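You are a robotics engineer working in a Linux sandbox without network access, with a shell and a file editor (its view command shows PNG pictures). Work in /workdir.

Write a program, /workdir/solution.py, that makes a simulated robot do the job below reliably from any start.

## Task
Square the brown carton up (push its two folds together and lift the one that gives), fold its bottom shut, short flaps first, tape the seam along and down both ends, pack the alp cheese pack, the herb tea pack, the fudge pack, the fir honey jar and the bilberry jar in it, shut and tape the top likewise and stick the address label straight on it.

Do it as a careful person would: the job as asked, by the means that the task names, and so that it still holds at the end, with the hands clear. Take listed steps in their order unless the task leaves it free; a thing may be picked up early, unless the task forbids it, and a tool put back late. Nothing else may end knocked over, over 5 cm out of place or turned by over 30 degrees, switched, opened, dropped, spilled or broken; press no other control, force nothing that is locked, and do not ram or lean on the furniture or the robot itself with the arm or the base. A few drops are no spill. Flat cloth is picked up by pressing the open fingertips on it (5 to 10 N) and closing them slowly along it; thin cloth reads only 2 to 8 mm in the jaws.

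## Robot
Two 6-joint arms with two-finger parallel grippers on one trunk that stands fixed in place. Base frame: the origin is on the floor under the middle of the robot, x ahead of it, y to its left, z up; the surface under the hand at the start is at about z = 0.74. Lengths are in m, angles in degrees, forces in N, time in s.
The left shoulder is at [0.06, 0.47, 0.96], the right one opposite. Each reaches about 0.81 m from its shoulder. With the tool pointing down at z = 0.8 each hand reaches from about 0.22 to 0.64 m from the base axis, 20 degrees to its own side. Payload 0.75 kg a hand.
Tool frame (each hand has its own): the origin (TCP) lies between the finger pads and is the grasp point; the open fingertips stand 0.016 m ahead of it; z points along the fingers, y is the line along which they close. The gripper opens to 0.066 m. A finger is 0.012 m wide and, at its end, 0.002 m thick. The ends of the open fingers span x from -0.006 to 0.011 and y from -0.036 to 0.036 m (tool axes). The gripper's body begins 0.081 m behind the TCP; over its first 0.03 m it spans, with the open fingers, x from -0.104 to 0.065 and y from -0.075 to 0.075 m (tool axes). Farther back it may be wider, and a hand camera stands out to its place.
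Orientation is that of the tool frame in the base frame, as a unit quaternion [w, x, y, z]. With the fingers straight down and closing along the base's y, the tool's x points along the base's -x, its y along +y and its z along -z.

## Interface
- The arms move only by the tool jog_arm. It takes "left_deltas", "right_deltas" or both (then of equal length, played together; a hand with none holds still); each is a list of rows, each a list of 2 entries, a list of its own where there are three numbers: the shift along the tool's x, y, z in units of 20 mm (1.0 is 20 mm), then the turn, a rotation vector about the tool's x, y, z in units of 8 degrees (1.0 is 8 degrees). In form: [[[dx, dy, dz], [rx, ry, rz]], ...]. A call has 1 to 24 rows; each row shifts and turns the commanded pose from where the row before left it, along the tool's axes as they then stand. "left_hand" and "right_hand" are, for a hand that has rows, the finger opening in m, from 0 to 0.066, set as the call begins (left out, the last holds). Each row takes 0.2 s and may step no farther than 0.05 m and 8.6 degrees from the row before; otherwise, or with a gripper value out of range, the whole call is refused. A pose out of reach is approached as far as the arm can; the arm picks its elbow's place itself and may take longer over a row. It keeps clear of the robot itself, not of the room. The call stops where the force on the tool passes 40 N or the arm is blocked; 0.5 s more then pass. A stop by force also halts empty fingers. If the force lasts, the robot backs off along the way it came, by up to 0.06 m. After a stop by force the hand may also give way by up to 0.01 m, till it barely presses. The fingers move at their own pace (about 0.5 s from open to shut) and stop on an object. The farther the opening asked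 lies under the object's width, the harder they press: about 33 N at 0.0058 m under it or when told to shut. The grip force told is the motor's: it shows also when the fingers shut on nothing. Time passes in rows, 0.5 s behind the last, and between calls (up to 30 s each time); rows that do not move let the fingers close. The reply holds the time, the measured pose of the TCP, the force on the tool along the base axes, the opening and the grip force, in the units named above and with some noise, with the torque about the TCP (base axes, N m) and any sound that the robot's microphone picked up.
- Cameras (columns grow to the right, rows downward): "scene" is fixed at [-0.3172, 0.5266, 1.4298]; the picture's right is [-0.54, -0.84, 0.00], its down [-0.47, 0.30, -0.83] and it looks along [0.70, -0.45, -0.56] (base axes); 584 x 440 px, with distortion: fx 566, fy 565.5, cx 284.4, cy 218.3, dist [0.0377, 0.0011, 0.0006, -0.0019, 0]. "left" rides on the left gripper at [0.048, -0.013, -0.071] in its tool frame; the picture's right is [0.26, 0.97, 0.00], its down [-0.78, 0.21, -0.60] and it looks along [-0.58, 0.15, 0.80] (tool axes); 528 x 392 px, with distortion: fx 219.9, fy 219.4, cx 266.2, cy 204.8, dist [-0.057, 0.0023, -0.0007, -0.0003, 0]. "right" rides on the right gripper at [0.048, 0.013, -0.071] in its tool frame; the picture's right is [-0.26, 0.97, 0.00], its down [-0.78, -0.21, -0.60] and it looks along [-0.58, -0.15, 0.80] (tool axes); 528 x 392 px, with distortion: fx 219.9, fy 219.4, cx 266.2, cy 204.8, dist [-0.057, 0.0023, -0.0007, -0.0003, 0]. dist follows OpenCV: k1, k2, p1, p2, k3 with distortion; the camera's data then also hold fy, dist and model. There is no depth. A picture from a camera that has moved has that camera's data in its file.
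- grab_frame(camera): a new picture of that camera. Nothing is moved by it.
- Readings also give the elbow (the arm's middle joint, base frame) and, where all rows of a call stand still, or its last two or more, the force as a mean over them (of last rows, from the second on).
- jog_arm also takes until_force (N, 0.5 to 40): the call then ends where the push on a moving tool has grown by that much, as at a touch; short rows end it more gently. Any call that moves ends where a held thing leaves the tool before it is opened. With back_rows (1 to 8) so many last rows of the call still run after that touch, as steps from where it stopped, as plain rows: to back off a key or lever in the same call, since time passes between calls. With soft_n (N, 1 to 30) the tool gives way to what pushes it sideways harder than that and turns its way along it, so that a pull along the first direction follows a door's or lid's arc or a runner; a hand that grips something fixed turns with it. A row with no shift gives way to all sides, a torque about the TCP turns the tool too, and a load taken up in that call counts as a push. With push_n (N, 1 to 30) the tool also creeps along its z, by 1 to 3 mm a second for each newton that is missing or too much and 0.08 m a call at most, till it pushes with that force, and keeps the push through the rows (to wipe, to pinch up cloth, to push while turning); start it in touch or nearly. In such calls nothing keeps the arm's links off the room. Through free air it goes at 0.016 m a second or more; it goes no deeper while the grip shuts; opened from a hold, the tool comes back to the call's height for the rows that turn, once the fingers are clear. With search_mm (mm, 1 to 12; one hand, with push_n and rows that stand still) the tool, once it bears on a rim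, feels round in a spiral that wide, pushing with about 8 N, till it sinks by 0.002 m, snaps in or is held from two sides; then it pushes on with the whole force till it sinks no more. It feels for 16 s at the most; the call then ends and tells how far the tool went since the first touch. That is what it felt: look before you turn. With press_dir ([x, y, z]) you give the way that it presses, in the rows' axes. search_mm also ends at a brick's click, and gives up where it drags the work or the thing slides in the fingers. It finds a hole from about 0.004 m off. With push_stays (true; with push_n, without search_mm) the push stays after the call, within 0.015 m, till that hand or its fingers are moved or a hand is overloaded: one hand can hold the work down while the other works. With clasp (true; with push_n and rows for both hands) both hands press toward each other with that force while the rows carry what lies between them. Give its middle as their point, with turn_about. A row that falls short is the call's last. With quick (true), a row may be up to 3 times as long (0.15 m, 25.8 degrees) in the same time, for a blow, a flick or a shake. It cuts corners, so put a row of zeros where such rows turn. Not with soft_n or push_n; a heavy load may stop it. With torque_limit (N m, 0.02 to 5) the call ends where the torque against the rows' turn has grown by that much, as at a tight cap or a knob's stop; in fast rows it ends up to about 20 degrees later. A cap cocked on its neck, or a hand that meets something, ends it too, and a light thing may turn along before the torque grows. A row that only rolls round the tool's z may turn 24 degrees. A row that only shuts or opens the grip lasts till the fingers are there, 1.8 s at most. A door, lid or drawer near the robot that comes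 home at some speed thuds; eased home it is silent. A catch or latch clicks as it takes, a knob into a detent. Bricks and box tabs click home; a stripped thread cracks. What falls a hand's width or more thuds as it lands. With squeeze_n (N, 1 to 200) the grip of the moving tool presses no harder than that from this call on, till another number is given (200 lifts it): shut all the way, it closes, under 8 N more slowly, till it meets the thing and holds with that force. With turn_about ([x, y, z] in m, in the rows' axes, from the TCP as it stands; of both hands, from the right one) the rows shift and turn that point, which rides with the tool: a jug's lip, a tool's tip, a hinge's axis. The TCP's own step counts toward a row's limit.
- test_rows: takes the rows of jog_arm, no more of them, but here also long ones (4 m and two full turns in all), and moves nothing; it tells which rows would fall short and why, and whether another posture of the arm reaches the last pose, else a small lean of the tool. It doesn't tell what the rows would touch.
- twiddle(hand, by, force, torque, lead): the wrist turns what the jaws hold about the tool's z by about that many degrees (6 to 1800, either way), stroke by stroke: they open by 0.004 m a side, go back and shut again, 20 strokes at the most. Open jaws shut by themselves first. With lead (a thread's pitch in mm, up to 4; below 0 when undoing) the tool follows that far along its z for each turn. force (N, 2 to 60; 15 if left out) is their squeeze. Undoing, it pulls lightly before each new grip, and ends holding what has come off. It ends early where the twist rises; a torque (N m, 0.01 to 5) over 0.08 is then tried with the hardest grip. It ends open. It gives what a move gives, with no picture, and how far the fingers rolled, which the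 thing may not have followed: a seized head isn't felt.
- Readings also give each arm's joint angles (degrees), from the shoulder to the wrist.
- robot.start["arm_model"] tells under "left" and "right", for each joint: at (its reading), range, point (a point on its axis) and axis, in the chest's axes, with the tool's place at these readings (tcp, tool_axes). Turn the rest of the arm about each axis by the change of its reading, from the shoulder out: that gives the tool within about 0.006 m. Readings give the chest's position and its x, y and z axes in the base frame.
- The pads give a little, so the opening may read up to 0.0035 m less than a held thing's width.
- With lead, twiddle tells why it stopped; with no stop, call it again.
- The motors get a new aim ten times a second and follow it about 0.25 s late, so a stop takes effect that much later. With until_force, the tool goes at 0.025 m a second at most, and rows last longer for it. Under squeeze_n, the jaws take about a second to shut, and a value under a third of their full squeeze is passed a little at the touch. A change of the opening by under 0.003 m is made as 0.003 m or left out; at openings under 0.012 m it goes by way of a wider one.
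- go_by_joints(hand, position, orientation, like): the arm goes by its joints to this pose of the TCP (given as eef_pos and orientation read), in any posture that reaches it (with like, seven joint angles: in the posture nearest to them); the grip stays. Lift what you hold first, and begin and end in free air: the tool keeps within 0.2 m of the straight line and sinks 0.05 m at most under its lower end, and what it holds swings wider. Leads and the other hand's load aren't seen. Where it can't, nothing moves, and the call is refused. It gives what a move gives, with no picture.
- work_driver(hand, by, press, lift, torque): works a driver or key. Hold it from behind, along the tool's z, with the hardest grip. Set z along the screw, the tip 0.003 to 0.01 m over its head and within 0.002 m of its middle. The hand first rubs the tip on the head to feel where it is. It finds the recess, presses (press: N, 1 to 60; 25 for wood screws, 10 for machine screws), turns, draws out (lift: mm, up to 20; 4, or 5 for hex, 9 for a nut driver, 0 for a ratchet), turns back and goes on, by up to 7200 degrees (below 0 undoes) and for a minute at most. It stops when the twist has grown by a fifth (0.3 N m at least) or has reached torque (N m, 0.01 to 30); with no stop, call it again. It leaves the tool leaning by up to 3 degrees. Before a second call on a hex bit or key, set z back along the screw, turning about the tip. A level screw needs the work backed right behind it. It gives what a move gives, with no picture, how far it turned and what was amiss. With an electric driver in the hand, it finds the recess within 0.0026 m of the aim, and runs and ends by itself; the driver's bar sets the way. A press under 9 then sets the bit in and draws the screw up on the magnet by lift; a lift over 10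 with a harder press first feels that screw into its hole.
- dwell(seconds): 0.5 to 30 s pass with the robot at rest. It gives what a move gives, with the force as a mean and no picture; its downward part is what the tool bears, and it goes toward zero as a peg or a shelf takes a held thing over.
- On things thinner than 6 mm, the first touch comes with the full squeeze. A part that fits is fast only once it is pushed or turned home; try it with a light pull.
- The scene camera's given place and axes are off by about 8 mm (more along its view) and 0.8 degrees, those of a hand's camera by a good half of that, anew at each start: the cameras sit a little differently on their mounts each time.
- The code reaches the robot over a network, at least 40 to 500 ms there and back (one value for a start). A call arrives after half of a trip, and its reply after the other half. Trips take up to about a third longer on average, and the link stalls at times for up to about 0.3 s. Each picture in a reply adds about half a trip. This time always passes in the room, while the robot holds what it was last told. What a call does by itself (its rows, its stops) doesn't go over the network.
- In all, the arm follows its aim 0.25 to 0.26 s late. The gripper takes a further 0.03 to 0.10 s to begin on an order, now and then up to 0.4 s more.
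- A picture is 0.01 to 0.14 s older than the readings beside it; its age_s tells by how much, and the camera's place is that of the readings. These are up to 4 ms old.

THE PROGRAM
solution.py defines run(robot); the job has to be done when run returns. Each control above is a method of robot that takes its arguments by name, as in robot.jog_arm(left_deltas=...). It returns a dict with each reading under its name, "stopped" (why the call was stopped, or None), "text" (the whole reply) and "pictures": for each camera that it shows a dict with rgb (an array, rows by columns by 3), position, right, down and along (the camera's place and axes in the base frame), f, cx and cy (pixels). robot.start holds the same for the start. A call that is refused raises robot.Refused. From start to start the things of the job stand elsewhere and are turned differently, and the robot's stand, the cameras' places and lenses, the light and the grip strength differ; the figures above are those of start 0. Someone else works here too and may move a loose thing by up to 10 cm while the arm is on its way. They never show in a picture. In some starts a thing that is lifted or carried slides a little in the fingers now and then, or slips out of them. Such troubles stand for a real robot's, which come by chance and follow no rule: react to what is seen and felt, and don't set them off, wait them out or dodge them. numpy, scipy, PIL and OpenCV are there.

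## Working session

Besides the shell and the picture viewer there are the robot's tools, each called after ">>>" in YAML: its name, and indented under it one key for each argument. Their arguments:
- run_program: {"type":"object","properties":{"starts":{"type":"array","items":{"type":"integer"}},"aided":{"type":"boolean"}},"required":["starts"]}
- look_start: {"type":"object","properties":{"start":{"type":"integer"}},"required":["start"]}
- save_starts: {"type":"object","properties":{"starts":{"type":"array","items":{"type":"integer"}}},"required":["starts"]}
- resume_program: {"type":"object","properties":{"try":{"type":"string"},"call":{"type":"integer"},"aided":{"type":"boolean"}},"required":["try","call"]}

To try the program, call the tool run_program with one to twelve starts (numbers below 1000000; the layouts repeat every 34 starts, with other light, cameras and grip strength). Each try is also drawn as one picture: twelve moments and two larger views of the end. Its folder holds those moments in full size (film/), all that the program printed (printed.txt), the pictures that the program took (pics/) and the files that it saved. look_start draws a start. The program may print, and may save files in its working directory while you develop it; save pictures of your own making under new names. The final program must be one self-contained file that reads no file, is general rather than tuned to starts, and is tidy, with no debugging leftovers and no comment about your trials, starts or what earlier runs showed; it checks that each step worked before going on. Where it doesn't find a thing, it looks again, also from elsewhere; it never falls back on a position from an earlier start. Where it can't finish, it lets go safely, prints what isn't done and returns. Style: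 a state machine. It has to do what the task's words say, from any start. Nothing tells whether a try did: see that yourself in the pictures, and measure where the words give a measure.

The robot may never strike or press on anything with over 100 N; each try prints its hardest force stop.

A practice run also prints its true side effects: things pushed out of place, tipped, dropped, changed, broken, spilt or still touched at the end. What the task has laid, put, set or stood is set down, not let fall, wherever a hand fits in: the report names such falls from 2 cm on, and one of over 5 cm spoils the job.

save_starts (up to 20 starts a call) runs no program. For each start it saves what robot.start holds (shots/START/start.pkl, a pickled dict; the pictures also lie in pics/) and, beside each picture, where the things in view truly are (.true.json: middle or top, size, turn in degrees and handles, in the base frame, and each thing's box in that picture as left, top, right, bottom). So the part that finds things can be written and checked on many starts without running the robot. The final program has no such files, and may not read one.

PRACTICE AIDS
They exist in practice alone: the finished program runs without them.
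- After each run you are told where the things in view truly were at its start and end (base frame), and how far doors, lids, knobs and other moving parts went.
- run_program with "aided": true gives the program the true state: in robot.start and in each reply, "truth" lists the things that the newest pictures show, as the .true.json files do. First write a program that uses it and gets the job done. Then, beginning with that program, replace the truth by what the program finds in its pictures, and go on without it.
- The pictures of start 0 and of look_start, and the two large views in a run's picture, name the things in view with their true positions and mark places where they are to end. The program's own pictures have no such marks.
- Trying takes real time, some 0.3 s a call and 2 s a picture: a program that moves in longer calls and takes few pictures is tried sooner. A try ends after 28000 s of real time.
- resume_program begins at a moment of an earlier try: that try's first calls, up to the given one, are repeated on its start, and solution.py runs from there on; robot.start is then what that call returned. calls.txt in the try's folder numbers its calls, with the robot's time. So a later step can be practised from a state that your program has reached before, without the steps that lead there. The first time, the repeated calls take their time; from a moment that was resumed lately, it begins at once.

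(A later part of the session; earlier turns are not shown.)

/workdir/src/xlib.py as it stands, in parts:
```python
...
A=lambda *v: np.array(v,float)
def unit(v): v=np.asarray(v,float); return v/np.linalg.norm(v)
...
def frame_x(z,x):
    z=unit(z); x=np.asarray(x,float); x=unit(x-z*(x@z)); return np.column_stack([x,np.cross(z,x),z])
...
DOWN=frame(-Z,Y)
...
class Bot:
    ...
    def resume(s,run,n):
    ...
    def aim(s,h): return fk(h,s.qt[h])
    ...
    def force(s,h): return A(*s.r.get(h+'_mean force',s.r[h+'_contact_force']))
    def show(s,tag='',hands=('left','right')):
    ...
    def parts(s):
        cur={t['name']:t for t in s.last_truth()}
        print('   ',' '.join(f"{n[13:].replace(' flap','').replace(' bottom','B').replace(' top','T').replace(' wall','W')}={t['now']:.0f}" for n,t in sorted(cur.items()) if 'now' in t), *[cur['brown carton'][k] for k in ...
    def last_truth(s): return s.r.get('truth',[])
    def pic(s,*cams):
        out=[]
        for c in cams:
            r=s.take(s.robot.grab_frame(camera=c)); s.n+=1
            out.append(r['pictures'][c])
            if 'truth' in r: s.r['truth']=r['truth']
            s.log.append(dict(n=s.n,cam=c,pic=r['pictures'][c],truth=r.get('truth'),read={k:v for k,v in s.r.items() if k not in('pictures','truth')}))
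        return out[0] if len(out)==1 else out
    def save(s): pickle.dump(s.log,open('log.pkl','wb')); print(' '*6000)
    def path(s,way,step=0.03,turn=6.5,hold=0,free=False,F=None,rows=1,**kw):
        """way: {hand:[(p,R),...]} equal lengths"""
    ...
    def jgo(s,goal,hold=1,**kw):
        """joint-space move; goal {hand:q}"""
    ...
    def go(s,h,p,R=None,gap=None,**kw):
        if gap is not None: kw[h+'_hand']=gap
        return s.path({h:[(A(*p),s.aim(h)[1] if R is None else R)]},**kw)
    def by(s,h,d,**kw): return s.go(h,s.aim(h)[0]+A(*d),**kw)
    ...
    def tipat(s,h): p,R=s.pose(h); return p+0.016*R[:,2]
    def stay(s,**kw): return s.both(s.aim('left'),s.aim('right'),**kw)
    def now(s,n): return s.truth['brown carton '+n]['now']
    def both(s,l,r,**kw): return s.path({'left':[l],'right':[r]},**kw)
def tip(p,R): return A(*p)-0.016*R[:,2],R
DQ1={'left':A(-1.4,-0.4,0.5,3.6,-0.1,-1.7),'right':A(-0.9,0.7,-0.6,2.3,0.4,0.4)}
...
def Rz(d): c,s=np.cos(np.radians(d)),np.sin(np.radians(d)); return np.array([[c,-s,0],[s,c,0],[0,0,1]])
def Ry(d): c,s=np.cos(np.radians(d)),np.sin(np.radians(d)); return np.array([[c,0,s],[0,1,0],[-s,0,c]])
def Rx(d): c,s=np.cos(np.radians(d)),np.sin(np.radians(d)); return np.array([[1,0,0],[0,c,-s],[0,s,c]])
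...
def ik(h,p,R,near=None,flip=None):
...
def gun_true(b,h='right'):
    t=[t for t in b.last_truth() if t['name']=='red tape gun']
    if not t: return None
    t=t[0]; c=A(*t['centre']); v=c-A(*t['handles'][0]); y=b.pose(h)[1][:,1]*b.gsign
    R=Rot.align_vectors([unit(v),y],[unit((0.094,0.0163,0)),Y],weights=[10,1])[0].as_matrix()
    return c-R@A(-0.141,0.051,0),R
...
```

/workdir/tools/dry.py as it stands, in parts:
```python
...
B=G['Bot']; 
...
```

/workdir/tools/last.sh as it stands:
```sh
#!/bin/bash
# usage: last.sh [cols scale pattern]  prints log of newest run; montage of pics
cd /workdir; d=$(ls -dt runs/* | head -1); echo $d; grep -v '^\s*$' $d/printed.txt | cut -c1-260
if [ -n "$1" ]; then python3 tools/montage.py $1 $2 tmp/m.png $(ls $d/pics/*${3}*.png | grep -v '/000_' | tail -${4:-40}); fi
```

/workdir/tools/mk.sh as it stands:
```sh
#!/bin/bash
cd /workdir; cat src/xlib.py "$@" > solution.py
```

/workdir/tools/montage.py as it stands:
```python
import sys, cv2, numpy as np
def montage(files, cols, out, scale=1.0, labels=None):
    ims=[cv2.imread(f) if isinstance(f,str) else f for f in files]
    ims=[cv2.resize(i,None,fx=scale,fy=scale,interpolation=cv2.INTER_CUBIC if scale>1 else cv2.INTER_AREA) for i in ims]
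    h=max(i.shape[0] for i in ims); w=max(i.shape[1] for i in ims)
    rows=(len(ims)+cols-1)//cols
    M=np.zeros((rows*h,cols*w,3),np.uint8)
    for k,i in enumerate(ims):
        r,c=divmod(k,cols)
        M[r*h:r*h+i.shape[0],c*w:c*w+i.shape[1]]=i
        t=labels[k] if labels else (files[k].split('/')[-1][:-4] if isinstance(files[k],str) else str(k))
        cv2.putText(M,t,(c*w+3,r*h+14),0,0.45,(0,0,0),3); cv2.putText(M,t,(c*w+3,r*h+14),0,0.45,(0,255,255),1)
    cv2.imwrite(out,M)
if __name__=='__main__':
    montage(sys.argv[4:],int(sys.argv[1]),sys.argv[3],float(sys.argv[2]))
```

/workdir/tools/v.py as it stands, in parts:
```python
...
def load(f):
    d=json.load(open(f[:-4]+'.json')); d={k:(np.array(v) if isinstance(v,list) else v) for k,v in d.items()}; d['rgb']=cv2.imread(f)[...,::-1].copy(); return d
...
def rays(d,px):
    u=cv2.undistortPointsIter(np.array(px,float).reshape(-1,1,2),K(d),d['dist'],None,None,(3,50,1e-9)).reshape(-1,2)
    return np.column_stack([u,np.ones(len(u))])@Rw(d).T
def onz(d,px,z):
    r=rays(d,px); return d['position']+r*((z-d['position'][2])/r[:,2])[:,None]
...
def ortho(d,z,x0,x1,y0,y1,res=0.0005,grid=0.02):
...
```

```bash
cd /workdir; tools/last.sh | sed 's/g=0.0[0-9]*//g' | grep -v '\] up'
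```

```text
runs/015_start1
[2] table |l p=[0.418 0.223 0.755] e=[-0 -1 4] [-0 -0 -1] F=[-10 7 13]  |r p=[0.394 -0.22 0.757] e=[4 3 6] [1 0 -1] F=[-6 -5 16] 
[5] in |l p=[0.417 0.205 0.758] e=[-1 -9 4] [-1 0 -1] F=[-3 2 2]  |r p=[0.388 -0.203 0.77 ] e=[-2 10 4] [1 -0 1] F=[-3 -2 2] 
heights 0.0038 0.0127
[13] end |l p=[0.404 0.178 0.765] e=[-14 -36 11] [-3 1 -4] F=[-2 2 0]  |r p=[0.381 -0.177 0.809] e=[-9 35 18] [4 0 3] F=[-1 -0 -2] 
   RESULT 0.0075  2/1:2.0 2/1:2.0 2/1:2.0 3/1:2.0 2/0:2.0 2/0:2.0
    backB=0 backT=0 backW=178 frontT=-0 leftB=0 leftT=0 leftW=2 [0.411, 0.047, 0.742] -87.0 0
[20] table |l p=[0.419 0.185 0.755] e=[1 -1 4] [-0 -1 -0] F=[-5 5 7]  |r p=[0.39 -0.261 0.751] e=[0 -0 1] [0 0 -0] F=[-7 -3 8] 
[23] in |l p=[0.421 0.178 0.758] e=[3 2 3] [-0 -0 0] F=[-4 16 3]  |r p=[0.391 -0.253 0.759] e=[1 -2 0] [0 0 0] F=[-6 -15 5] 
heights 0.0034 0.0076
[26] end |l p=[0.422 0.177 0.758] e=[4 1 3] [-0 -0 0] F=[-1 17 1]  |r p=[0.392 -0.25 0.784] e=[2 0 0] [0 0 1] F=[1 -14 -2] 
   RESULT 0.006  17/14:10.3
    backB=0 backW=178 frontB=0 frontT=0 leftB=0 leftT=0 leftW=2 [0.416, 0.047, 0.742] -87.0 0
[33] table |l p=[0.426 0.183 0.758] e=[8 -3 8] [-0 -1 -0] F=[-3 2 2]  |r p=[0.391 -0.262 0.751] e=[1 -1 1] [-0 -0 0] F=[-5 -2 4] 
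[37] in |l p=[0.421 0.162 0.77 ] e=[3 -14 12] [-1 -1 -1] F=[-3 2 2]  |r p=[0.39 -0.242 0.765] e=[0 9 4] [1 -0 1] F=[-3 -2 1] 
heights 0.0117 0.0138
[45] end |l p=[0.411 0.133 0.78 ] e=[-7 -43 22] [-4 -1 -4] F=[-1 1 -0]  |r p=[0.379 -0.218 0.801] e=[-11 32 14] [3 1 3] F=[-1 -1 -2] 
   RESULT 0.009  1/-1:2.0 1/0:2.0 2/1:2.0 1/-0:2.0 2/1:2.0 1/1:2.0
    backB=0 backW=178 frontB=0 frontT=0 leftB=0 leftT=0 leftW=2 [0.419, 0.053, 0.742] -89.0 0
[52] table |l p=[0.423 0.19 0.756] e=[5 -2 6] [-0 -1 -0] F=[-3 1 2]  |r p=[0.392 -0.255 0.751] e=[2 -0 1] [-0 -0 -0] F=[-4 -3 3] 
[56] in |l p=[0.42 0.17 0.765] e=[2 -12 9] [-1 -1 -1] F=[-3 2 1]  |r p=[0.39 -0.236 0.757] e=[0 9 4] [1 0 1] F=[-3 -2 2] 
heights 0.0093 0.0054
[64] end |l p=[0.407 0.142 0.775] e=[-11 -40 19] [-4 -0 -4] F=[-2 1 -0]  |r p=[0.378 -0.211 0.793] e=[-12 33 16] [3 1 3] F=[-1 -0 -3] 
   RESULT 0.0045  2/-1:2.0 1/-1:2.0 2/0:2.0 2/-0:2.0 1/0:2.0 1/0:2.0
    backB=0 backW=178 frontB=0 frontT=0 leftB=0 leftT=0 leftW=2 [0.42, 0.072, 0.742] -89.0 0
[71] table |l p=[0.422 0.209 0.755] e=[4 -2 5] [-0 -0 -0] F=[-3 1 2]  |r p=[0.393 -0.235 0.753] e=[3 1 2] [0 -0 -1] F=[-5 -4 12] 
[75] in |l p=[0.419 0.19 0.764] e=[1 -11 8] [-1 -0 -1] F=[-4 2 2]  |r p=[0.389 -0.215 0.769] e=[-1 11 2] [0 -0 1] F=[-4 -2 1] 
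heights 0.0087 0.0163
[83] end |l p=[0.407 0.16 0.773] e=[-11 -41 17] [-4 0 -4] F=[-2 1 0]  |r p=[0.382 -0.19 0.807] e=[-8 35 15] [3 0 3] F=[-1 -1 -2] 
   RESULT 0.0105  2/0:2.0 1/1:2.0 2/1:2.0 1/1:2.0 1/1:2.0 1/1:2.0
    backB=0 backW=178 frontB=0 frontT=0 leftB=0 leftT=0 leftW=2 [0.419, 0.07, 0.742] -89.0 0
```

```bash
cd /workdir; cat > tools/layouts.py <<'E'
import json,glob,numpy as np
def layout(s):
    T={}
    for f in glob.glob(f'/workdir/shots/{s}/pics/*.true.json'):
        for t in json.load(open(f))['things']: T[t['name']]=t
    return T
def carton(T):
    c=T.get('brown carton') or T['brown carton inside']; a=np.radians(c['yaw']+90); ex=np.array([np.cos(a),np.sin(a)]); ey=np.array([-ex[1],ex[0]])
    o=np.array(c['centre'][:2])-0.085*ey if 'centre' in c else np.array(c['top'][:2])-0.085*ey+0.05*ex
    return o,ex,ey,c['yaw']+90
GOODS=['alp cheese pack','herb tea pack','fudge pack','fir honey jar','bilberry jar']
E
cat > tmp/g.py <<'E'
import sys; sys.path.insert(0,'tools')
from layouts import *
import cv2
tiles=[]
for s in range(34):
    T=layout(s)
    try: o,ex,ey,a=carton(T)
    except Exception as e: print(s,'no carton'); tiles.append(np.zeros((170,260,3),np.uint8)); continue
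    im=np.full((170,260,3),255,np.uint8); P=lambda p:(int(130-p[1]*180),int(160-p[0]*180))
    def rect(c,size,yaw,col):
        u=np.array([np.cos(np.radians(yaw)),np.sin(np.radians(yaw))]); v=np.array([-u[1],u[0]])
        cv2.fillPoly(im,[np.array([P(np.array(c[:2])+i*u*size[0]/2+j*v*size[1]/2) for i,j in((1,1),(1,-1),(-1,-1),(-1,1))])],col)
    rect(o,(0.284,0.41),a,(120,170,200))
    for n,col in zip(GOODS,[(0,200,230),(0,160,0),(0,0,200),(0,120,200),(120,120,120)]):
        if n in T: rect(T[n]['centre'],T[n]['size'],T[n]['yaw'],col)
    if 'red tape gun' in T:
        g=T['red tape gun']; u=np.array([np.cos(np.radians(g['yaw'])),np.sin(np.radians(g['yaw']))]); v=np.array([-u[1],u[0]]); r=np.array(g['centre'][:2])+0.141*u-0.051*v
        cv2.circle(im,P(r-0.112*u+0.061*v),10,(0,140,220),-1); cv2.line(im,P(r-0.165*u+0.034*v),P(r-0.294*u+0.034*v),(0,0,255),4); cv2.circle(im,P(r),3,(0,0,0),-1)
    if 'label feeder' in T: rect(T['label feeder']['centre'],T['label feeder']['size'],T['label feeder']['yaw'],(80,40,40))
    if 'address label' in T: rect(T['address label']['centre'],T['address label']['size'],T['address label']['yaw'],(200,200,200))
    for y in(-0.47,0.47): cv2.circle(im,P((0.06,y)),4,(0,0,0),-1); cv2.circle(im,P((0.06,y)),108,(200,200,200),1)
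    cv2.putText(im,f'{s} ({o[0]:.2f},{o[1]:.2f}) {a:.0f}',(2,12),0,0.42,(0,0,0)); cv2.rectangle(im,(0,0),(259,169),(0,0,0))
    tiles.append(im)
tiles+=[tiles[0]*0]*2
cv2.imwrite('tmp/m.png',np.vstack([np.hstack(tiles[i:i+6]) for i in range(0,36,6)]))
E
python3 tmp/g.py
```

```text
(no output)
```

View /workdir/tmp/m.png

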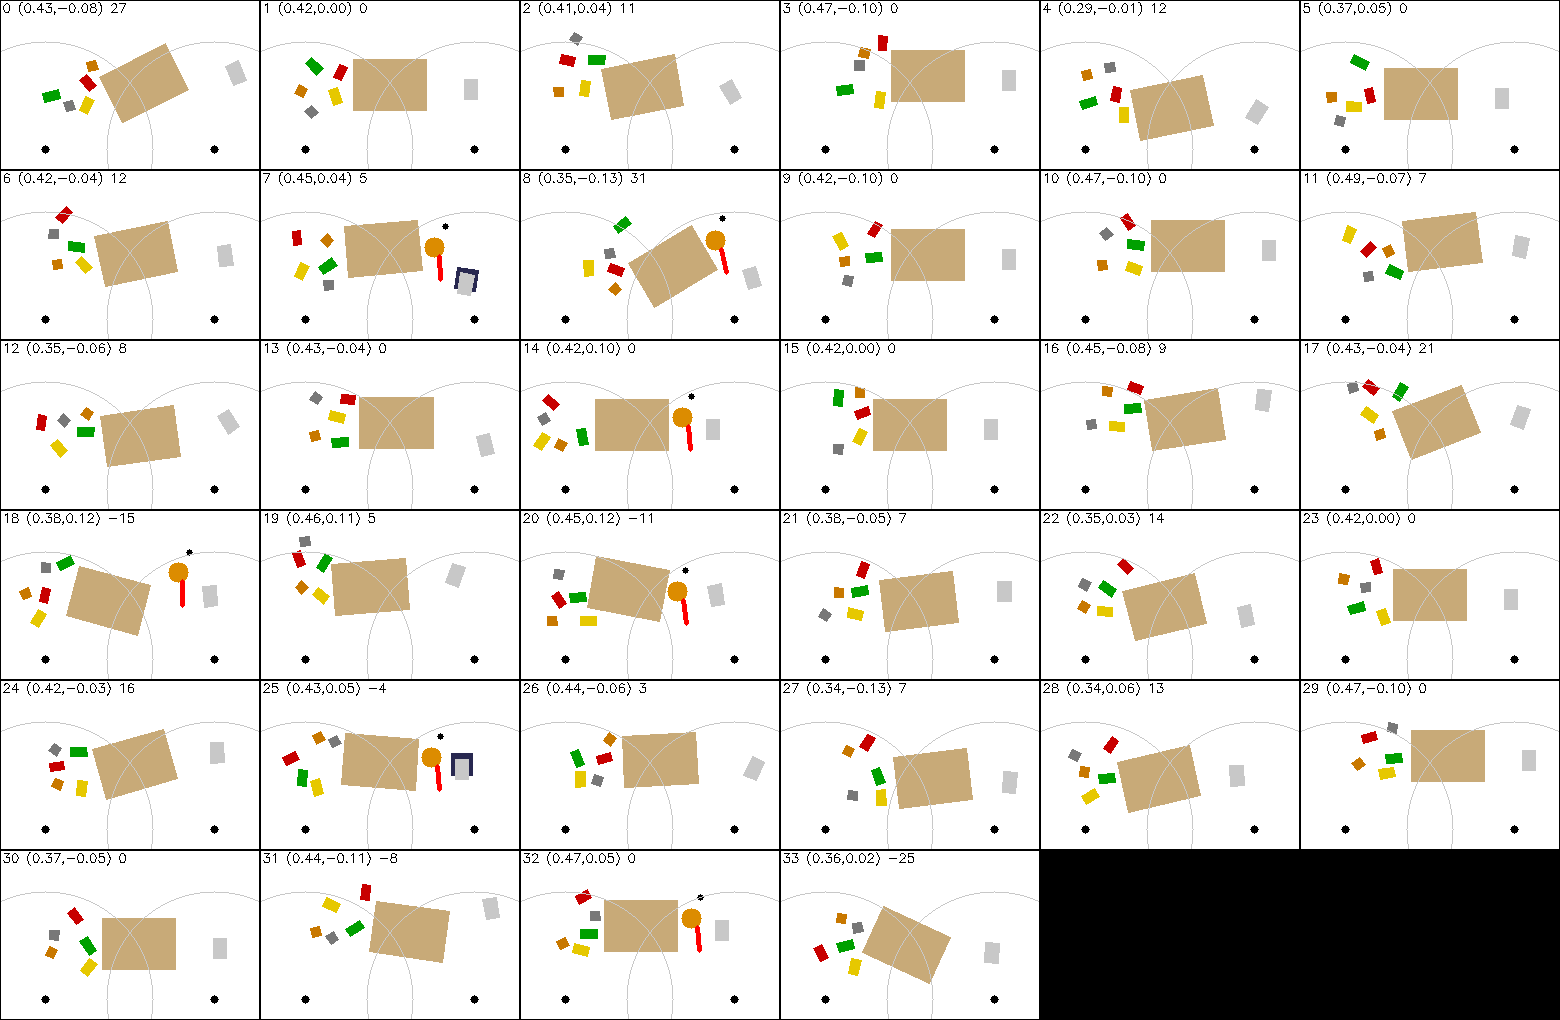

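```bash
cd /workdir; python3 tools/montage.py 3 0.9 tmp/m.png shots/4/pics/000_scene.png shots/4/pics/000_left.png shots/4/pics/000_right.png shots/8/pics/000_scene.png shots/27/pics/000_right.png shots/33/pics/000_scene.png
```

```text
(no output)
```

View /workdir/tmp/m.png

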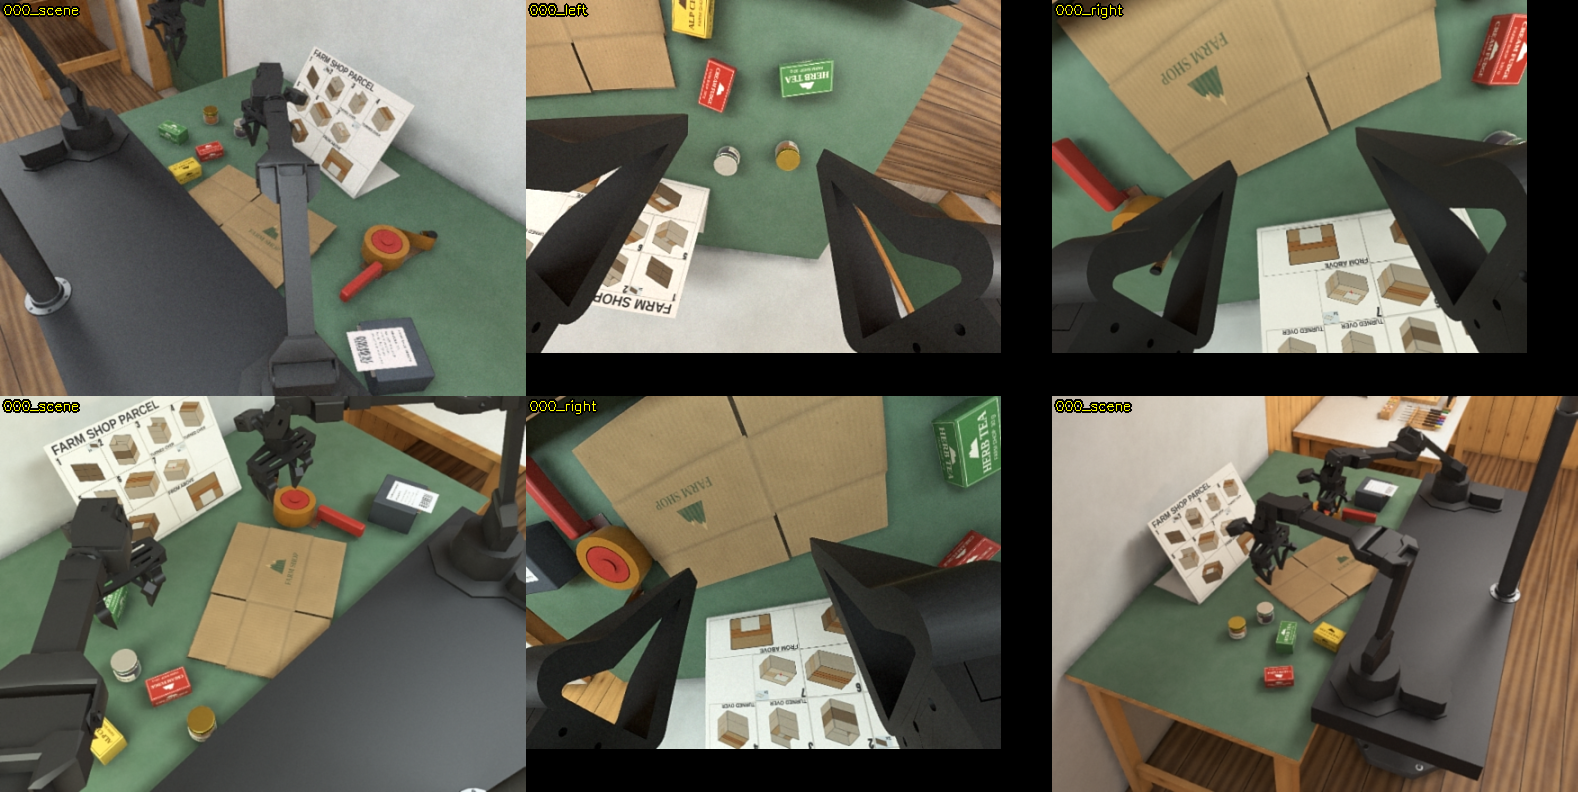

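```bash
cd /workdir; cat > tmp/g.py <<'E'
import sys; sys.path.insert(0,'tools')
from v import *
from layouts import *
def tri(obs):
    M=np.zeros((3,3)); v=np.zeros(3)
    for d,px in obs:
        r=rays(d,[px])[0]; r/=np.linalg.norm(r); Q=np.eye(3)-np.outer(r,r); M+=Q; v+=Q@d['position']
    return np.linalg.solve(M,v)
d=load('shots/4/pics/000_scene.png')
for z in(0.82,0.83,0.84): print(z,onz(d,np.array([[128,124],[200,210],[285,315]])/0.9,z)[:,:2].round(3).tolist())
print('leaflet foot',onz(d,np.array([[356,196],[398,175]])/0.9,0.74))
d=load('shots/8/pics/000_scene.png')
for z in(0.82,0.83,0.84): print(z,onz(d,np.array([[152,395],[330,235],[465,112]])/0.9,z)[:,:2].round(3).tolist())
d=load('shots/33/pics/000_scene.png')
for z in(0.82,0.83,0.84): print(z,onz(d,np.array([[262,312],[432,372],[472,95]])/0.9,z)[:,:2].round(3).tolist())
ims=[]
for s in(4,8,27,33,12,28):
    d=load(f'shots/{s}/pics/000_scene.png'); ims.append(ortho(d,0.74,0.05,0.85,-0.7,0.7,res=0.0022,grid=0.1))
cv2.imwrite('tmp/m.png',np.vstack([np.hstack(ims[i:i+2]) for i in(0,2,4)]))
E
python3 tmp/g.py
```

```text
0.82 [[0.184, 0.521], [0.17, 0.049], [0.156, -0.313]]
0.83 [[0.179, 0.506], [0.166, 0.04], [0.152, -0.317]]
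0.84 [[0.175, 0.492], [0.162, 0.031], [0.148, -0.321]]
leaflet foot [[ 0.6041 -0.1074  0.74  ]
 [ 0.7781 -0.12    0.74  ]]
0.82 [[0.19, 0.338], [0.185, -0.104], [0.185, -0.622]]
0.83 [[0.186, 0.338], [0.182, -0.098], [0.182, -0.61]]
0.84 [[0.183, 0.339], [0.178, -0.092], [0.178, -0.597]]
0.82 [[0.195, 0.573], [-0.227, 0.568], [-0.16, -0.694]]
0.83 [[0.192, 0.579], [-0.226, 0.574], [-0.16, -0.676]]
0.84 [[0.189, 0.586], [-0.225, 0.581], [-0.16, -0.659]]
```

View /workdir/tmp/m.png

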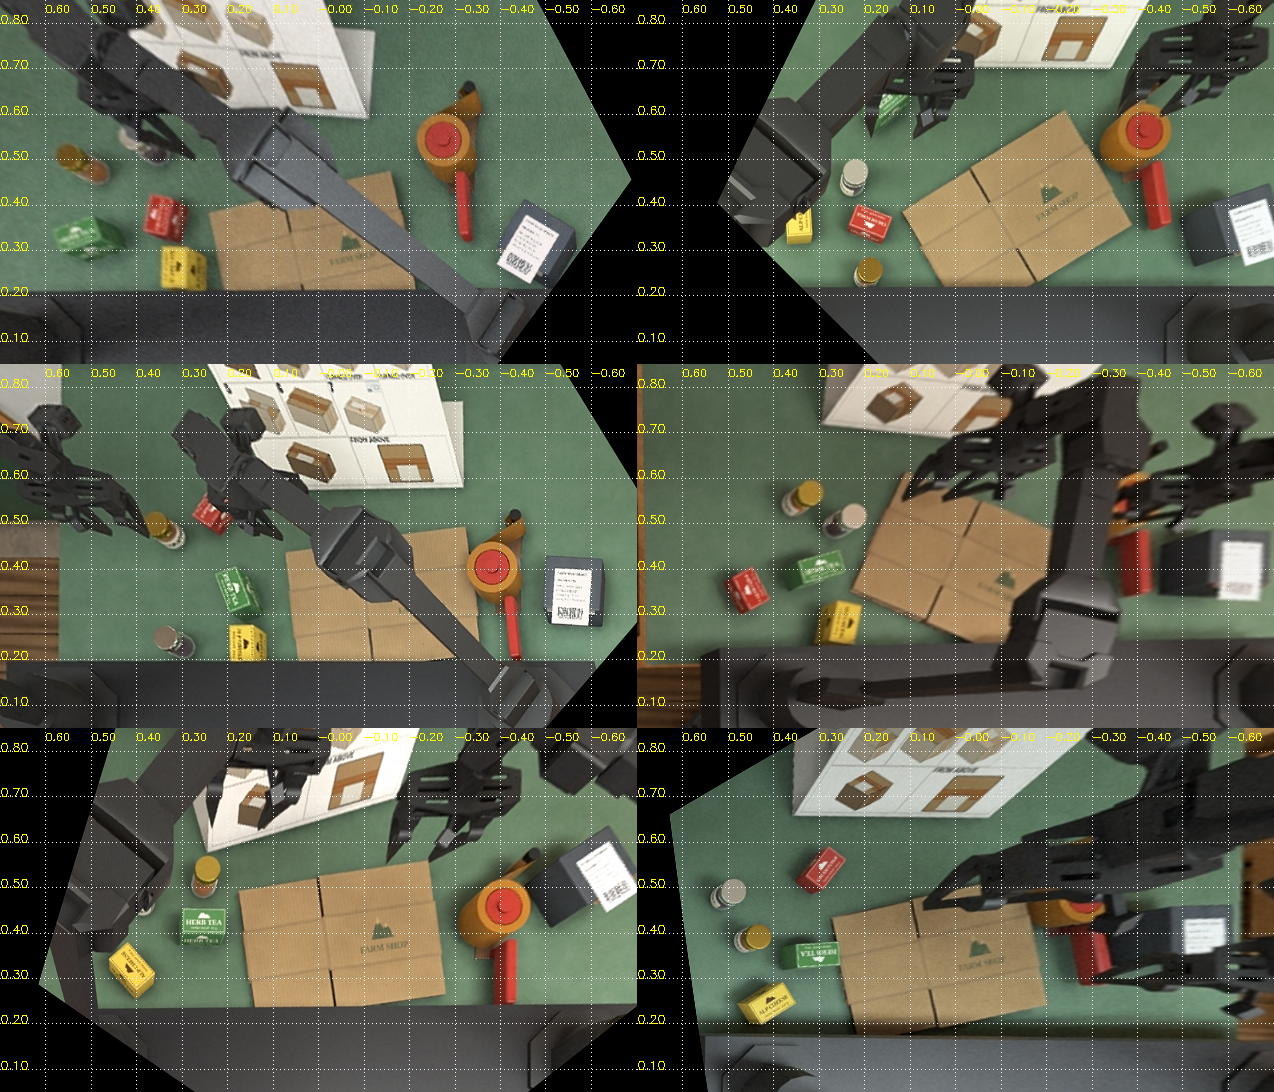

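```bash
cd /workdir; cat > exp/e8.py <<'E'
def lean(T,az,roll=0):
    """tool leaning by T toward azimuth az (where the wrist is), closing axis in the leaning plane"""
    return Rz(az+90)@Rx(T)@Rz(roll)@DOWN
def run(robot):
    b=Bot(robot,DQ1)
    xl,xr=0.415,0.378
    RL=Rx(-22)@DOWN; RR=lean(26,-105)
    b.both(tip((xl,0.213,0.79),RL),tip((xr,-0.213,0.79),RR),left_hand=0.0,right_hand=0.0,hold=1,free=True)
    b.both(tip((xl,0.213,0.737),RL),tip((xr,-0.213,0.737),RR),hold=2,step=0.01); zl,zr=b.tipat('left')[2],b.tipat('right')[2]; b.show('table'); print(zl,zr)
    dz=0.0065
    b.both(tip((xl,0.213,zl),RL),tip((xr,-0.213,zr+dz),RR),hold=2,step=0.003)
    b.both(tip((xl,0.207,zl),RL),tip((xr,-0.207,zr+dz),RR),hold=2,rows=4,F={'left':(0,-7,-3),'right':(0,7,0)}); b.show('in'); b.pic('scene')
    print('heights',(b.tipat('left')[2]-zl).round(4),(b.tipat('right')[2]-zr).round(4))
    b.go('right',*tip((xr,-0.206,zr+dz+0.025),RR),hold=1,step=0.006)
    for f in(11,14,17,20,23,26,29):
        b.stay(rows=2,hold=2,F={'left':(0,-f,-3),'right':(0,f,0)}); print(f,b.force('left'),b.force('right'),b.now('left wall'))
        if b.now('left wall')>3: break
    def at(th,y0,x,dx):
        t=np.radians(th)
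        L=tip((x,y0+0.002,zl),Rx(-np.interp(th,[30,70],[22,42]))@DOWN)
        R=tip((x+dx,y0-0.24-0.17*np.cos(t)-0.002*np.cos(t/2),0.7435+0.17*np.sin(t)+0.002*np.sin(t/2)),lean(np.interp(th,[30,90],[26,45]),np.interp(th,[30,90],[-105,-120])))
        return L,R
    for th,y0,x,f in[(15,0.205,xl,10),(30,0.205,xl,7),(45,0.18,0.41,6),(60,0.15,0.40,5),(72,0.12,0.39,5),(84,0.11,0.39,5)]:
        a=np.radians(th*0.41)
        b.both(*at(th,y0,x,xr-xl),step=0.012,hold=1,F={'left':(0,-f,-2),'right':(0,f*np.cos(a),-f*np.sin(a))}); b.show(th); b.parts()
    b.stay(rows=3,F={'left':(0,0,0),'right':(0,2,-7)}); b.show('down'); b.pic('scene'); b.parts()
    b.path({'left':[tip((0.39,0.2,0.87),b.aim('left')[1]),(A(0.3,0.3,1.0),Rx(-42)@DOWN)]}); b.pic('left'); b.parts()
    for th in(100,115,130,140,150):
        b.go('right',*at(th,0.11,0.39,xr-xl)[1],step=0.012,hold=1,F={'right':(0,np.interp(th,[90,130],[2,0]),-6)}); b.show(th,['right']); b.parts()
    b.pic('left','scene')
    for th in(135,120,105,90):
        b.go('right',*at(th,0.11,0.39,xr-xl)[1],step=0.012,hold=1,F={'right':(0,0,-2 if th>110 else 0)}); b.show(th,['right']); b.parts()
    b.by('right',(0,-0.04,0.04),step=0.008,hold=3); b.pic('left','scene'); b.parts()
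    b.stay(hold=20); b.parts()
    b.save()
E
tools/mk.sh exp/e8.py; python3 tools/dry.py 011_start1 2 2>&1 | tail -1
```

```text
dry ok: calls 31 secs 60.0
```

>>> run_program:
  starts: [1]
  aided: true

```text
start 1: the program ran to its end; ended at 55 s after 32 calls; force stops 0; side effects: none; picture: runs/016_start1/film.png
truly, at the start (base frame, m): brown carton middle [0.418, 0.085, 0.742], turned -90.0 degrees; alp cheese pack middle [0.353, 0.302, 0.761], turned 19.0 degrees; brown carton inside top [0.368, 0.085, 0.828], turned -90.0 degrees; herb tea pack middle [0.52, 0.42, 0.762], turned -135.0 degrees; fudge pack middle [0.486, 0.273, 0.756], turned 155.0 degrees; fir honey jar middle [0.382, 0.494, 0.764], turned -117.0 degrees; bilberry jar middle [0.268, 0.436, 0.764], turned 41.0 degrees; address label middle [0.393, -0.45, 0.815], turned -90.0 degrees; brown carton back bottom flap middle [0.319, -0.085, 0.752], turned to 0.0 degrees (shut 90.0, open 0.0); brown carton back wall middle [0.418, -0.085, 0.752], turned to 178.0 degrees (shut 90.0, open 0.0); brown carton front bottom flap middle [0.319, 0.085, 0.742], turned to 0.0 degrees (shut 90.0, open 0.0); brown carton left bottom flap middle [0.323, 0.12, 0.749], turned to 0.0 degrees (shut 90.0, open 0.0); brown carton left wall middle [0.418, 0.12, 0.749], turned to 2.0 degrees (shut 90.0, open 0.0); brown carton back top flap middle [0.517, -0.085, 0.752], turned to 0.0 degrees (shut 90.0, open 0.0); brown carton front top flap middle [0.517, 0.085, 0.742], turned to 0.0 degrees (shut 90.0, open 0.0); brown carton left top flap middle [0.513, 0.12, 0.749], turned to 0.0 degrees (shut 90.0, open 0.0)
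truly, at the end (base frame, m): brown carton middle [0.397, 0.022, 0.742], turned -94.0 degrees; alp cheese pack middle [0.347, 0.323, 0.761], turned -4.0 degrees; brown carton inside top [0.347, 0.025, 0.828], turned -94.0 degrees; herb tea pack middle [0.52, 0.42, 0.762], turned -135.0 degrees; fudge pack middle [0.486, 0.273, 0.756], turned 155.0 degrees; fir honey jar middle [0.382, 0.494, 0.764], turned -117.0 degrees; bilberry jar middle [0.268, 0.436, 0.764], turned 41.0 degrees; address label middle [0.393, -0.45, 0.815], turned -90.0 degrees; brown carton right wall middle [0.388, -0.102, 0.829], turned to 88.8 degrees (shut 90.0, open 0.0); brown carton right bottom flap middle [0.293, -0.095, 0.828], turned to -0.0 degrees (shut 90.0, open 0.0); brown carton right top flap middle [0.482, -0.108, 0.828], turned to -0.0 degrees (shut 90.0, open 0.0); brown carton back wall middle [0.396, 0.018, 0.915], turned to 91.2 degrees (shut 90.0, open 0.0); brown carton back bottom flap middle [0.298, 0.026, 0.915], turned to 0.0 degrees (shut 90.0, open 0.0); brown carton left bottom flap middle [0.311, 0.148, 0.829], turned to 0.0 degrees (shut 90.0, open 0.0); red tape gun middle [0.432, -0.293, 0.769], turned 5.0 degrees; brown carton back top flap middle [0.495, 0.011, 0.915], turned to 0.0 degrees (shut 90.0, open 0.0)
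truly, parts that move: brown carton back bottom flap turns from 90 (shut) to 0 (open) degrees: 0 at the start, 0 to 0 on the way, 0 at the end; brown carton back wall turns from 90 (shut) to 0 (open) degrees: 178 at the start, 45 to 178 on the way, 91.2 at the end; brown carton front bottom flap turns from 90 (shut) to 0 (open) degrees: 0 at the start, 0 to 0.7 on the way, 0.7 at the end; brown carton left bottom flap turns from 90 (shut) to 0 (open) degrees: 0 at the start, 0 to 0 on the way, 0 at the end; brown carton left wall turns from 90 (shut) to 0 (open) degrees: 2 at the start, 2 to 135 on the way, 88.8 at the end; brown carton back top flap turns from 90 (shut) to 0 (open) degrees: 0 at the start, 0 to 0 on the way, 0 at the end; brown carton front top flap turns from 90 (shut) to 0 (open) degrees: 0 at the start, 0 to 0.6 on the way, 0.6 at the end; brown carton left top flap turns from 90 (shut) to 0 (open) degrees: 0 at the start, 0 to 0 on the way, 0 at the end
```

```bash
cd /workdir; tools/last.sh 3 0.9 | sed 's/g=0.0[0-9]*//g; s/\(back\|front\|left\|right\)[BT]=-\?0 //g'
```

```text
runs/016_start1
[2] table |l p=[0.413 0.22 0.756] e=[-2 1 4] [0 0 -0] F=[-12 10 18]  |r p=[0.377 -0.22 0.752] e=[0 0 0] [-0 0 -0] F=[-2 -2 2] 
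0.7409289325167132 0.7371874840869795
[4] in |l p=[0.417 0.212 0.758] e=[2 -1 2] [-0 -0 -0] F=[-6 13 13]  |r p=[0.377 -0.213 0.76 ] e=[1 1 2] [0 -0 1] F=[-6 -15 5] 
heights 0.0022 0.0081
11 [-5.23 15.66 10.59] [ -0.56 -13.91  -1.26] 10.2
[8] 15 |l p=[0.417 0.212 0.756] e=[2 -1 0] [0 -0 -1] F=[-5 13 6]  |r p=[0.377 -0.206 0.802] e=[1 2 -0] [0 0 1] F=[-0 -10 -2] 
    backW=165 leftW=15 [0.421, 0.084, 0.743] -92.0 0
[9] 30 |l p=[0.418 0.212 0.756] e=[3 -1 0] [-0 -0 -1] F=[-4 12 8]  |r p=[0.376 -0.188 0.844] e=[0 3 1] [-0 -0 0] F=[-2 -5 -2] 
    backW=149 leftW=31 [0.421, 0.083, 0.742] -92.0 0
[10] 45 |l p=[0.415 0.196 0.755] e=[5 6 0] [0 -0 0] F=[2 12 9]  |r p=[0.368 -0.187 0.877] e=[-2 2 -1] [-0 -0 0] F=[3 -2 -1] 
    backW=140 leftW=40 [0.416, 0.065, 0.747] -93.0 2
[11] 60 |l p=[0.402 0.164 0.754] e=[2 2 0] [0 -0 0] F=[1 9 8]  |r p=[0.357 -0.184 0.904] e=[-3 1 -1] [-0 0 0] F=[4 -1 0] 
    backW=121 leftW=59 [0.403, 0.031, 0.744] -93.0 1
[12] 72 |l p=[0.397 0.14 0.753] e=[7 7 0] [0 -0 1] F=[-1 7 5]  |r p=[0.346 -0.182 0.917] e=[-3 1 -2] [0 0 1] F=[4 -0 0] 
    backW=111 frontT=1 leftW=69 [0.394, 0.005, 0.744] -94.0 1
[13] 84 |l p=[0.397 0.128 0.753] e=[7 5 0] [-0 -0 1] F=[-4 16 12]  |r p=[0.345 -0.158 0.921] e=[-2 0 -4] [-1 1 1] F=[-2 -5 2] 
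    backW=98 frontT=1 leftW=82 [0.394, -0.006, 0.743] -94.0 0
[14] down |l p=[0.397 0.127 0.753] e=[7 4 0] [-0 -0 0] F=[-3 10 10]  |r p=[0.346 -0.158 0.921] e=[-1 1 -4] [-0 1 0] F=[-1 -4 13] 
    backW=97 frontT=1 leftW=83 [0.394, -0.007, 0.743] -94.0 0
    backW=98 rightW=82 [0.394, -0.007, 0.742] -94.0 0
[18] 100 |r p=[0.344 -0.112 0.921] e=[-4 -0 -3] [-0 1 0] F=[-2 -3 9] 
    backW=82 frontT=1 rightW=98 [0.394, -0.007, 0.742] -94.0 0
[19] 115 |r p=[0.346 -0.069 0.909] e=[-2 -0 -2] [-0 0 0] F=[1 -1 10] 
    backW=67 frontT=1 rightW=113 [0.394, -0.007, 0.742] -94.0 0
[20] 130 |r p=[0.343 -0.038 0.873] e=[-4 -7 -14] [-2 1 0] F=[-3 -6 7] 
    backW=45 frontB=1 frontT=1 leftW=135 rightW=135 [0.388, -0.029, 0.742] -93.0 0
[21] 140 |r p=[0.353 -0.015 0.872] e=[6 -5 6] [0 -0 -0] F=[-2 -11 19] 
    backW=45 frontB=1 frontT=1 leftW=135 rightW=135 [0.394, -0.005, 0.742] -94.0 0
[22] 150 |r p=[0.361 0.007 0.871] e=[13 -0 29] [2 -2 -1] F=[-2 -15 29] 
    backW=45 frontB=1 frontT=1 leftW=135 rightW=135 [0.396, 0.018, 0.742] -94.0 0
[25] 135 |r p=[0.346 -0.023 0.868] e=[-1 -3 -9] [-1 0 0] F=[3 4 -1] 
    backW=53 frontB=1 frontT=1 leftW=127 rightT=-0
[26] 120 |r p=[0.346 -0.058 0.896] e=[-2 -2 -8] [-1 1 0] F=[2 4 -3] 
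    backW=70 frontB=1 frontT=1 leftW=110 rightT=-0
[27] 105 |r p=[0.347 -0.096 0.921] e=[-1 1 0] [-0 -0 0] F=[2 3 -0] 
    backW=86 frontB=1 frontT=1 leftW=94 rightT=-0
[28] 90 |r p=[0.346 -0.14 0.927] e=[-1 1 0] [0 -0 0] F=[3 4 -2] 
    backW=91 frontB=1 leftW=89 rightT=-0
    backW=91 leftW=89 [0.397, 0.022, 0.742] -94.0 0
    backW=91 leftW=89 [0.397, 0.022, 0.742] -94.0 0
```

```bash
cd /workdir; cat >> src/xlib.py <<'E'
def lean(T,az,roll=0):
    """tool leaning by T toward azimuth az (where the wrist is), closing axis in the leaning plane"""
    return Rz(az+90)@Rx(T)@Rz(roll)@DOWN
def box_true(b):
    """centre and axes (w: bottom to top, u: to the left wall, v: front to back wall)"""
    T={t['name'][13:]:t for t in b.last_truth() if t['name'].startswith('brown carton')}
    P={'':(0,0,-.08675),'back wall':(0,0,.08675),'left wall':(0,.12175,0),'right wall':(0,-.12175,0)}
    V={'back bottom flap':(-.056,0,.08675),'front bottom flap':(-.056,0,-.08675),'back top flap':(.056,0,.08675),'front top flap':(.056,0,-.08675),
       'left bottom flap':(-.052,.12175,0),'right bottom flap':(-.052,-.12175,0),'left top flap':(.052,.12175,0),'right top flap':(.052,-.12175,0),'back wall':(0,-.12,.085),'left wall':(0,.12,.085)}
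    a=[(P[k],T[k]['centre']) for k in P if k in T]+[(V[k],T[k]['pivot']) for k in V if k in T]
    m=np.array([x[0] for x in a]); w=np.array([x[1] for x in a])
    R=Rot.align_vectors(w-w.mean(0),m-m.mean(0))[0].as_matrix()
    return w.mean(0)-R@m.mean(0),R
def box_show(b):
    c,R=box_true(b); print('    box',c.round(3),'w',R[:,0].round(2),'u',R[:,1].round(2),' '.join(f"{t['name'][13:].replace(' flap','').replace(' bottom','B').replace(' top','T').replace(' wall','W')}={t['now']:.0f}" for t in sorted(b.last_truth(),key=lambda t:t['name']) if 'now' in t and abs(t['now'])>0.9))
E
cat > exp/e9.py <<'E'
def run(robot):
    b=Bot(robot,DQ1).resume('016_start1',32); b.pic('left','right','scene'); c,B=box_true(b); box_show(b)
    S={'left':1,'right':-1}
    def hand(h,c,B,out,off=A(0,0,0.01)):
        s=S[h]; d=unit(A(-1,0,1)); z=-(s*Y*np.cos(np.radians(40))+d*np.sin(np.radians(40)))
        R=B@frame_x(z,d)
        return tip(c+B@(off+s*Y*(0.1235+0.004+out)),R)
    def both(c,B,out,up=0,**kw): return b.both(hand('left',c+up*Z,B,out),hand('right',c+up*Z,B,out),**kw)
    b.jgo({h:ik(h,*hand(h,c+0.16*Z,B,0.05),b.qt[h])[0] for h in S},left_hand=0.066,right_hand=0.066)
    both(c,B,0.02,hold=1); b.show('near'); b.pic('left','right')
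    f=lambda B,n:{h:-S[h]*n*B[:,1] for h in S}
    both(c,B,0,rows=5,hold=2,F=f(B,6)); b.show('clasp'); b.pic('scene'); box_show(b)
    c1=A(0.38,0.0,0.93)
    both(c1,np.eye(3),0,step=0.015,hold=1,F=f(np.eye(3),6)); b.show('up'); box_show(b)
    b.path({h:[hand(h,c1,Ry(a),0) for a in range(10,91,10)] for h in S},turn=5,hold=1); b.show('turned'); b.pic('scene'); box_show(b)
    both(A(0.38,0,0.89),Ry(90),0,step=0.01,hold=1); b.show('low'); box_show(b)
    both(A(0.38,0,0.881),Ry(90),0,step=0.004,hold=1); b.show('down'); box_show(b)
    both(A(0.38,0,0.881),Ry(90),0.03,rows=6,hold=1,F=f(B,0)); b.show('free'); b.pic('scene','left','right'); box_show(b)
    both(A(0.38,0,0.881),Ry(90),0.06,0.16,hold=1); b.pic('left','right','scene'); box_show(b)
    b.save()
E
tools/mk.sh exp/e9.py; python3 tools/dry.py 016_start1 32 2>&1 | tail -2
```

```text
    box [0.397 0.024 0.827] w [ 1.   -0.07 -0.  ] u [0.07 1.   0.03] backW=91 leftW=89 rightW=135
dry ok: calls 9 secs 22.400000000000002
```

>>> resume_program:
  try: "016_start1"
  call: 32
  aided: true

```text
start 1: the program ran to its end; ended at 84 s after 22 calls; force stops 0; side effects: none; picture: runs/017_start1/film.png
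truly, at the start (base frame, m): brown carton middle [0.418, 0.085, 0.742], turned -90.0 degrees; alp cheese pack middle [0.353, 0.302, 0.761], turned 19.0 degrees; brown carton inside top [0.368, 0.085, 0.828], turned -90.0 degrees; herb tea pack middle [0.52, 0.42, 0.762], turned -135.0 degrees; fudge pack middle [0.486, 0.273, 0.756], turned 155.0 degrees; fir honey jar middle [0.382, 0.494, 0.764], turned -117.0 degrees; bilberry jar middle [0.268, 0.436, 0.764], turned 41.0 degrees; address label middle [0.393, -0.45, 0.815], turned -90.0 degrees; brown carton back bottom flap middle [0.319, -0.085, 0.752], turned to 0.0 degrees (shut 90.0, open 0.0); brown carton back wall middle [0.418, -0.085, 0.752], turned to 178.0 degrees (shut 90.0, open 0.0); brown carton front bottom flap middle [0.319, 0.085, 0.742], turned to 0.0 degrees (shut 90.0, open 0.0); brown carton left bottom flap middle [0.323, 0.12, 0.749], turned to 0.0 degrees (shut 90.0, open 0.0); brown carton left wall middle [0.418, 0.12, 0.749], turned to 2.0 degrees (shut 90.0, open 0.0); brown carton back top flap middle [0.517, -0.085, 0.752], turned to 0.0 degrees (shut 90.0, open 0.0); brown carton front top flap middle [0.517, 0.085, 0.742], turned to 0.0 degrees (shut 90.0, open 0.0); brown carton left top flap middle [0.513, 0.12, 0.749], turned to 0.0 degrees (shut 90.0, open 0.0)
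truly, at the end (base frame, m): brown carton middle [0.408, 0.123, 0.742], turned -94.0 degrees; alp cheese pack middle [0.347, 0.323, 0.761], turned -4.0 degrees; brown carton inside top [0.358, 0.126, 0.828], turned -94.0 degrees; herb tea pack middle [0.52, 0.42, 0.762], turned -135.0 degrees; fudge pack middle [0.486, 0.275, 0.756], turned 157.0 degrees; fir honey jar middle [0.382, 0.494, 0.764], turned -117.0 degrees; bilberry jar middle [0.268, 0.436, 0.764], turned 41.0 degrees; address label middle [0.393, -0.45, 0.815], turned -90.0 degrees; brown carton left wall middle [0.412, 0.189, 0.809], turned to 49.3 degrees (shut 90.0, open 0.0); brown carton left bottom flap middle [0.318, 0.196, 0.809], turned to -0.0 degrees (shut 90.0, open 0.0); brown carton back wall middle [0.4, 0.013, 0.875], turned to 130.7 degrees (shut 90.0, open 0.0); brown carton left top flap middle [0.507, 0.182, 0.809], turned to 0.0 degrees (shut 90.0, open 0.0); brown carton back bottom flap middle [0.302, 0.02, 0.874], turned to 0.2 degrees (shut 90.0, open 0.0); brown carton back top flap middle [0.499, 0.006, 0.875], turned to 0.1 degrees (shut 90.0, open 0.0); brown carton right wall middle [0.396, -0.053, 0.807], turned to 49.3 degrees (shut 90.0, open 0.0); brown carton right top flap middle [0.49, -0.06, 0.807], turned to -0.0 degrees (shut 90.0, open 0.0)
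truly, parts that move: brown carton back bottom flap turns from 90 (shut) to 0 (open) degrees: 0 at the start, 0 to 0.2 on the way, 0.2 at the end; brown carton back wall turns from 90 (shut) to 0 (open) degrees: 178 at the start, 45 to 178 on the way, 130.7 at the end; brown carton front bottom flap turns from 90 (shut) to 0 (open) degrees: 0 at the start, 0 to 0.7 on the way, 0.5 at the end; brown carton left bottom flap turns from 90 (shut) to 0 (open) degrees: 0 at the start, 0 to 0 on the way, -0 at the end; brown carton left wall turns from 90 (shut) to 0 (open) degrees: 2 at the start, 2 to 135 on the way, 49.3 at the end; brown carton back top flap turns from 90 (shut) to 0 (open) degrees: 0 at the start, 0 to 0.1 on the way, 0.1 at the end; brown carton front top flap turns from 90 (shut) to 0 (open) degrees: 0 at the start, 0 to 0.6 on the way, 0.6 at the end; brown carton left top flap turns from 90 (shut) to 0 (open) degrees: 0 at the start, 0 to 0 on the way, 0 at the end
```

```bash
cd /workdir; tools/last.sh 4 0.7 | sed 's/g=0.0[0-9]*//g'
```

```text
runs/017_start1
    box [0.397 0.02  0.829] w [ 1.   -0.07  0.  ] u [0.07 1.   0.01] backW=91 rightW=89
[37] near |l p=[0.4 0.18 0.844] e=[-1 1 -3] [1 1 0] F=[-3 1 2]  |r p=[0.379 -0.139 0.844] e=[2 0 -1] [0 0 -0] F=[-3 -3 2] 
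[40] clasp |l p=[0.404 0.162 0.848] e=[5 3 1] [0 -1 0] F=[-2 13 2]  |r p=[0.385 -0.121 0.844] e=[6 -2 -1] [0 -0 -1] F=[-3 -14 2] 
    box [0.397 0.018 0.829] w [ 1.   -0.06 -0.  ] u [0.06 1.   0.01] backW=92 leftW=88 rightW=88
[42] up |l p=[0.37 0.133 0.95 ] e=[-3 -7 3] [-0 -1 -1] F=[1 0 -3]  |r p=[0.37 -0.132 0.952] e=[-2 8 4] [1 -0 1] F=[-0 -0 -3] 
    box [0.402 0.021 0.824] w [ 1.   -0.08  0.  ] u [0.07 0.99 0.07] backW=107 leftW=73 rightW=73
[43] turned |l p=[0.397 0.133 0.939] e=[-0 -7 1] [-0 -1 -0] F=[-5 2 2]  |r p=[0.397 -0.133 0.938] e=[-1 7 0] [1 0 -0] F=[-4 -4 2] 
    box [0.402 0.018 0.823] w [ 1.   -0.09 -0.01] u [0.09 0.99 0.07] backW=108 leftW=72 rightW=72
[45] low |l p=[0.396 0.135 0.897] e=[-2 -5 -0] [-0 -0 -0] F=[1 1 2]  |r p=[0.398 -0.135 0.899] e=[1 5 2] [1 0 -0] F=[2 -1 2] 
    box [0.402 0.033 0.794] w [ 1.   -0.06 -0.  ] u [0.06 0.99 0.11] backW=134 leftW=46 rightW=46
[46] down |l p=[0.395 0.135 0.888] e=[-2 -5 -0] [0 -0 -0] F=[1 -0 2]  |r p=[0.398 -0.135 0.89 ] e=[1 5 1] [1 0 -0] F=[2 -2 2] 
    box [0.402 0.035 0.787] w [ 1.   -0.06  0.  ] u [0.06 0.99 0.12] backW=139 leftW=41 rightW=41
[47] free |l p=[0.395 0.17 0.883] e=[-2 -0 -5] [1 0 0] F=[4 -2 -3]  |r p=[0.397 -0.168 0.884] e=[-0 2 -4] [0 1 0] F=[5 2 -2] 
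    box [0.404 0.064 0.806] w [ 1.   -0.09 -0.03] u [0.09 0.98 0.16] backW=131 leftW=49 rightW=49
    box [0.404 0.053 0.799] w [ 1.   -0.06  0.04] u [0.05 0.98 0.18] backW=131 leftW=49 rightW=49
```

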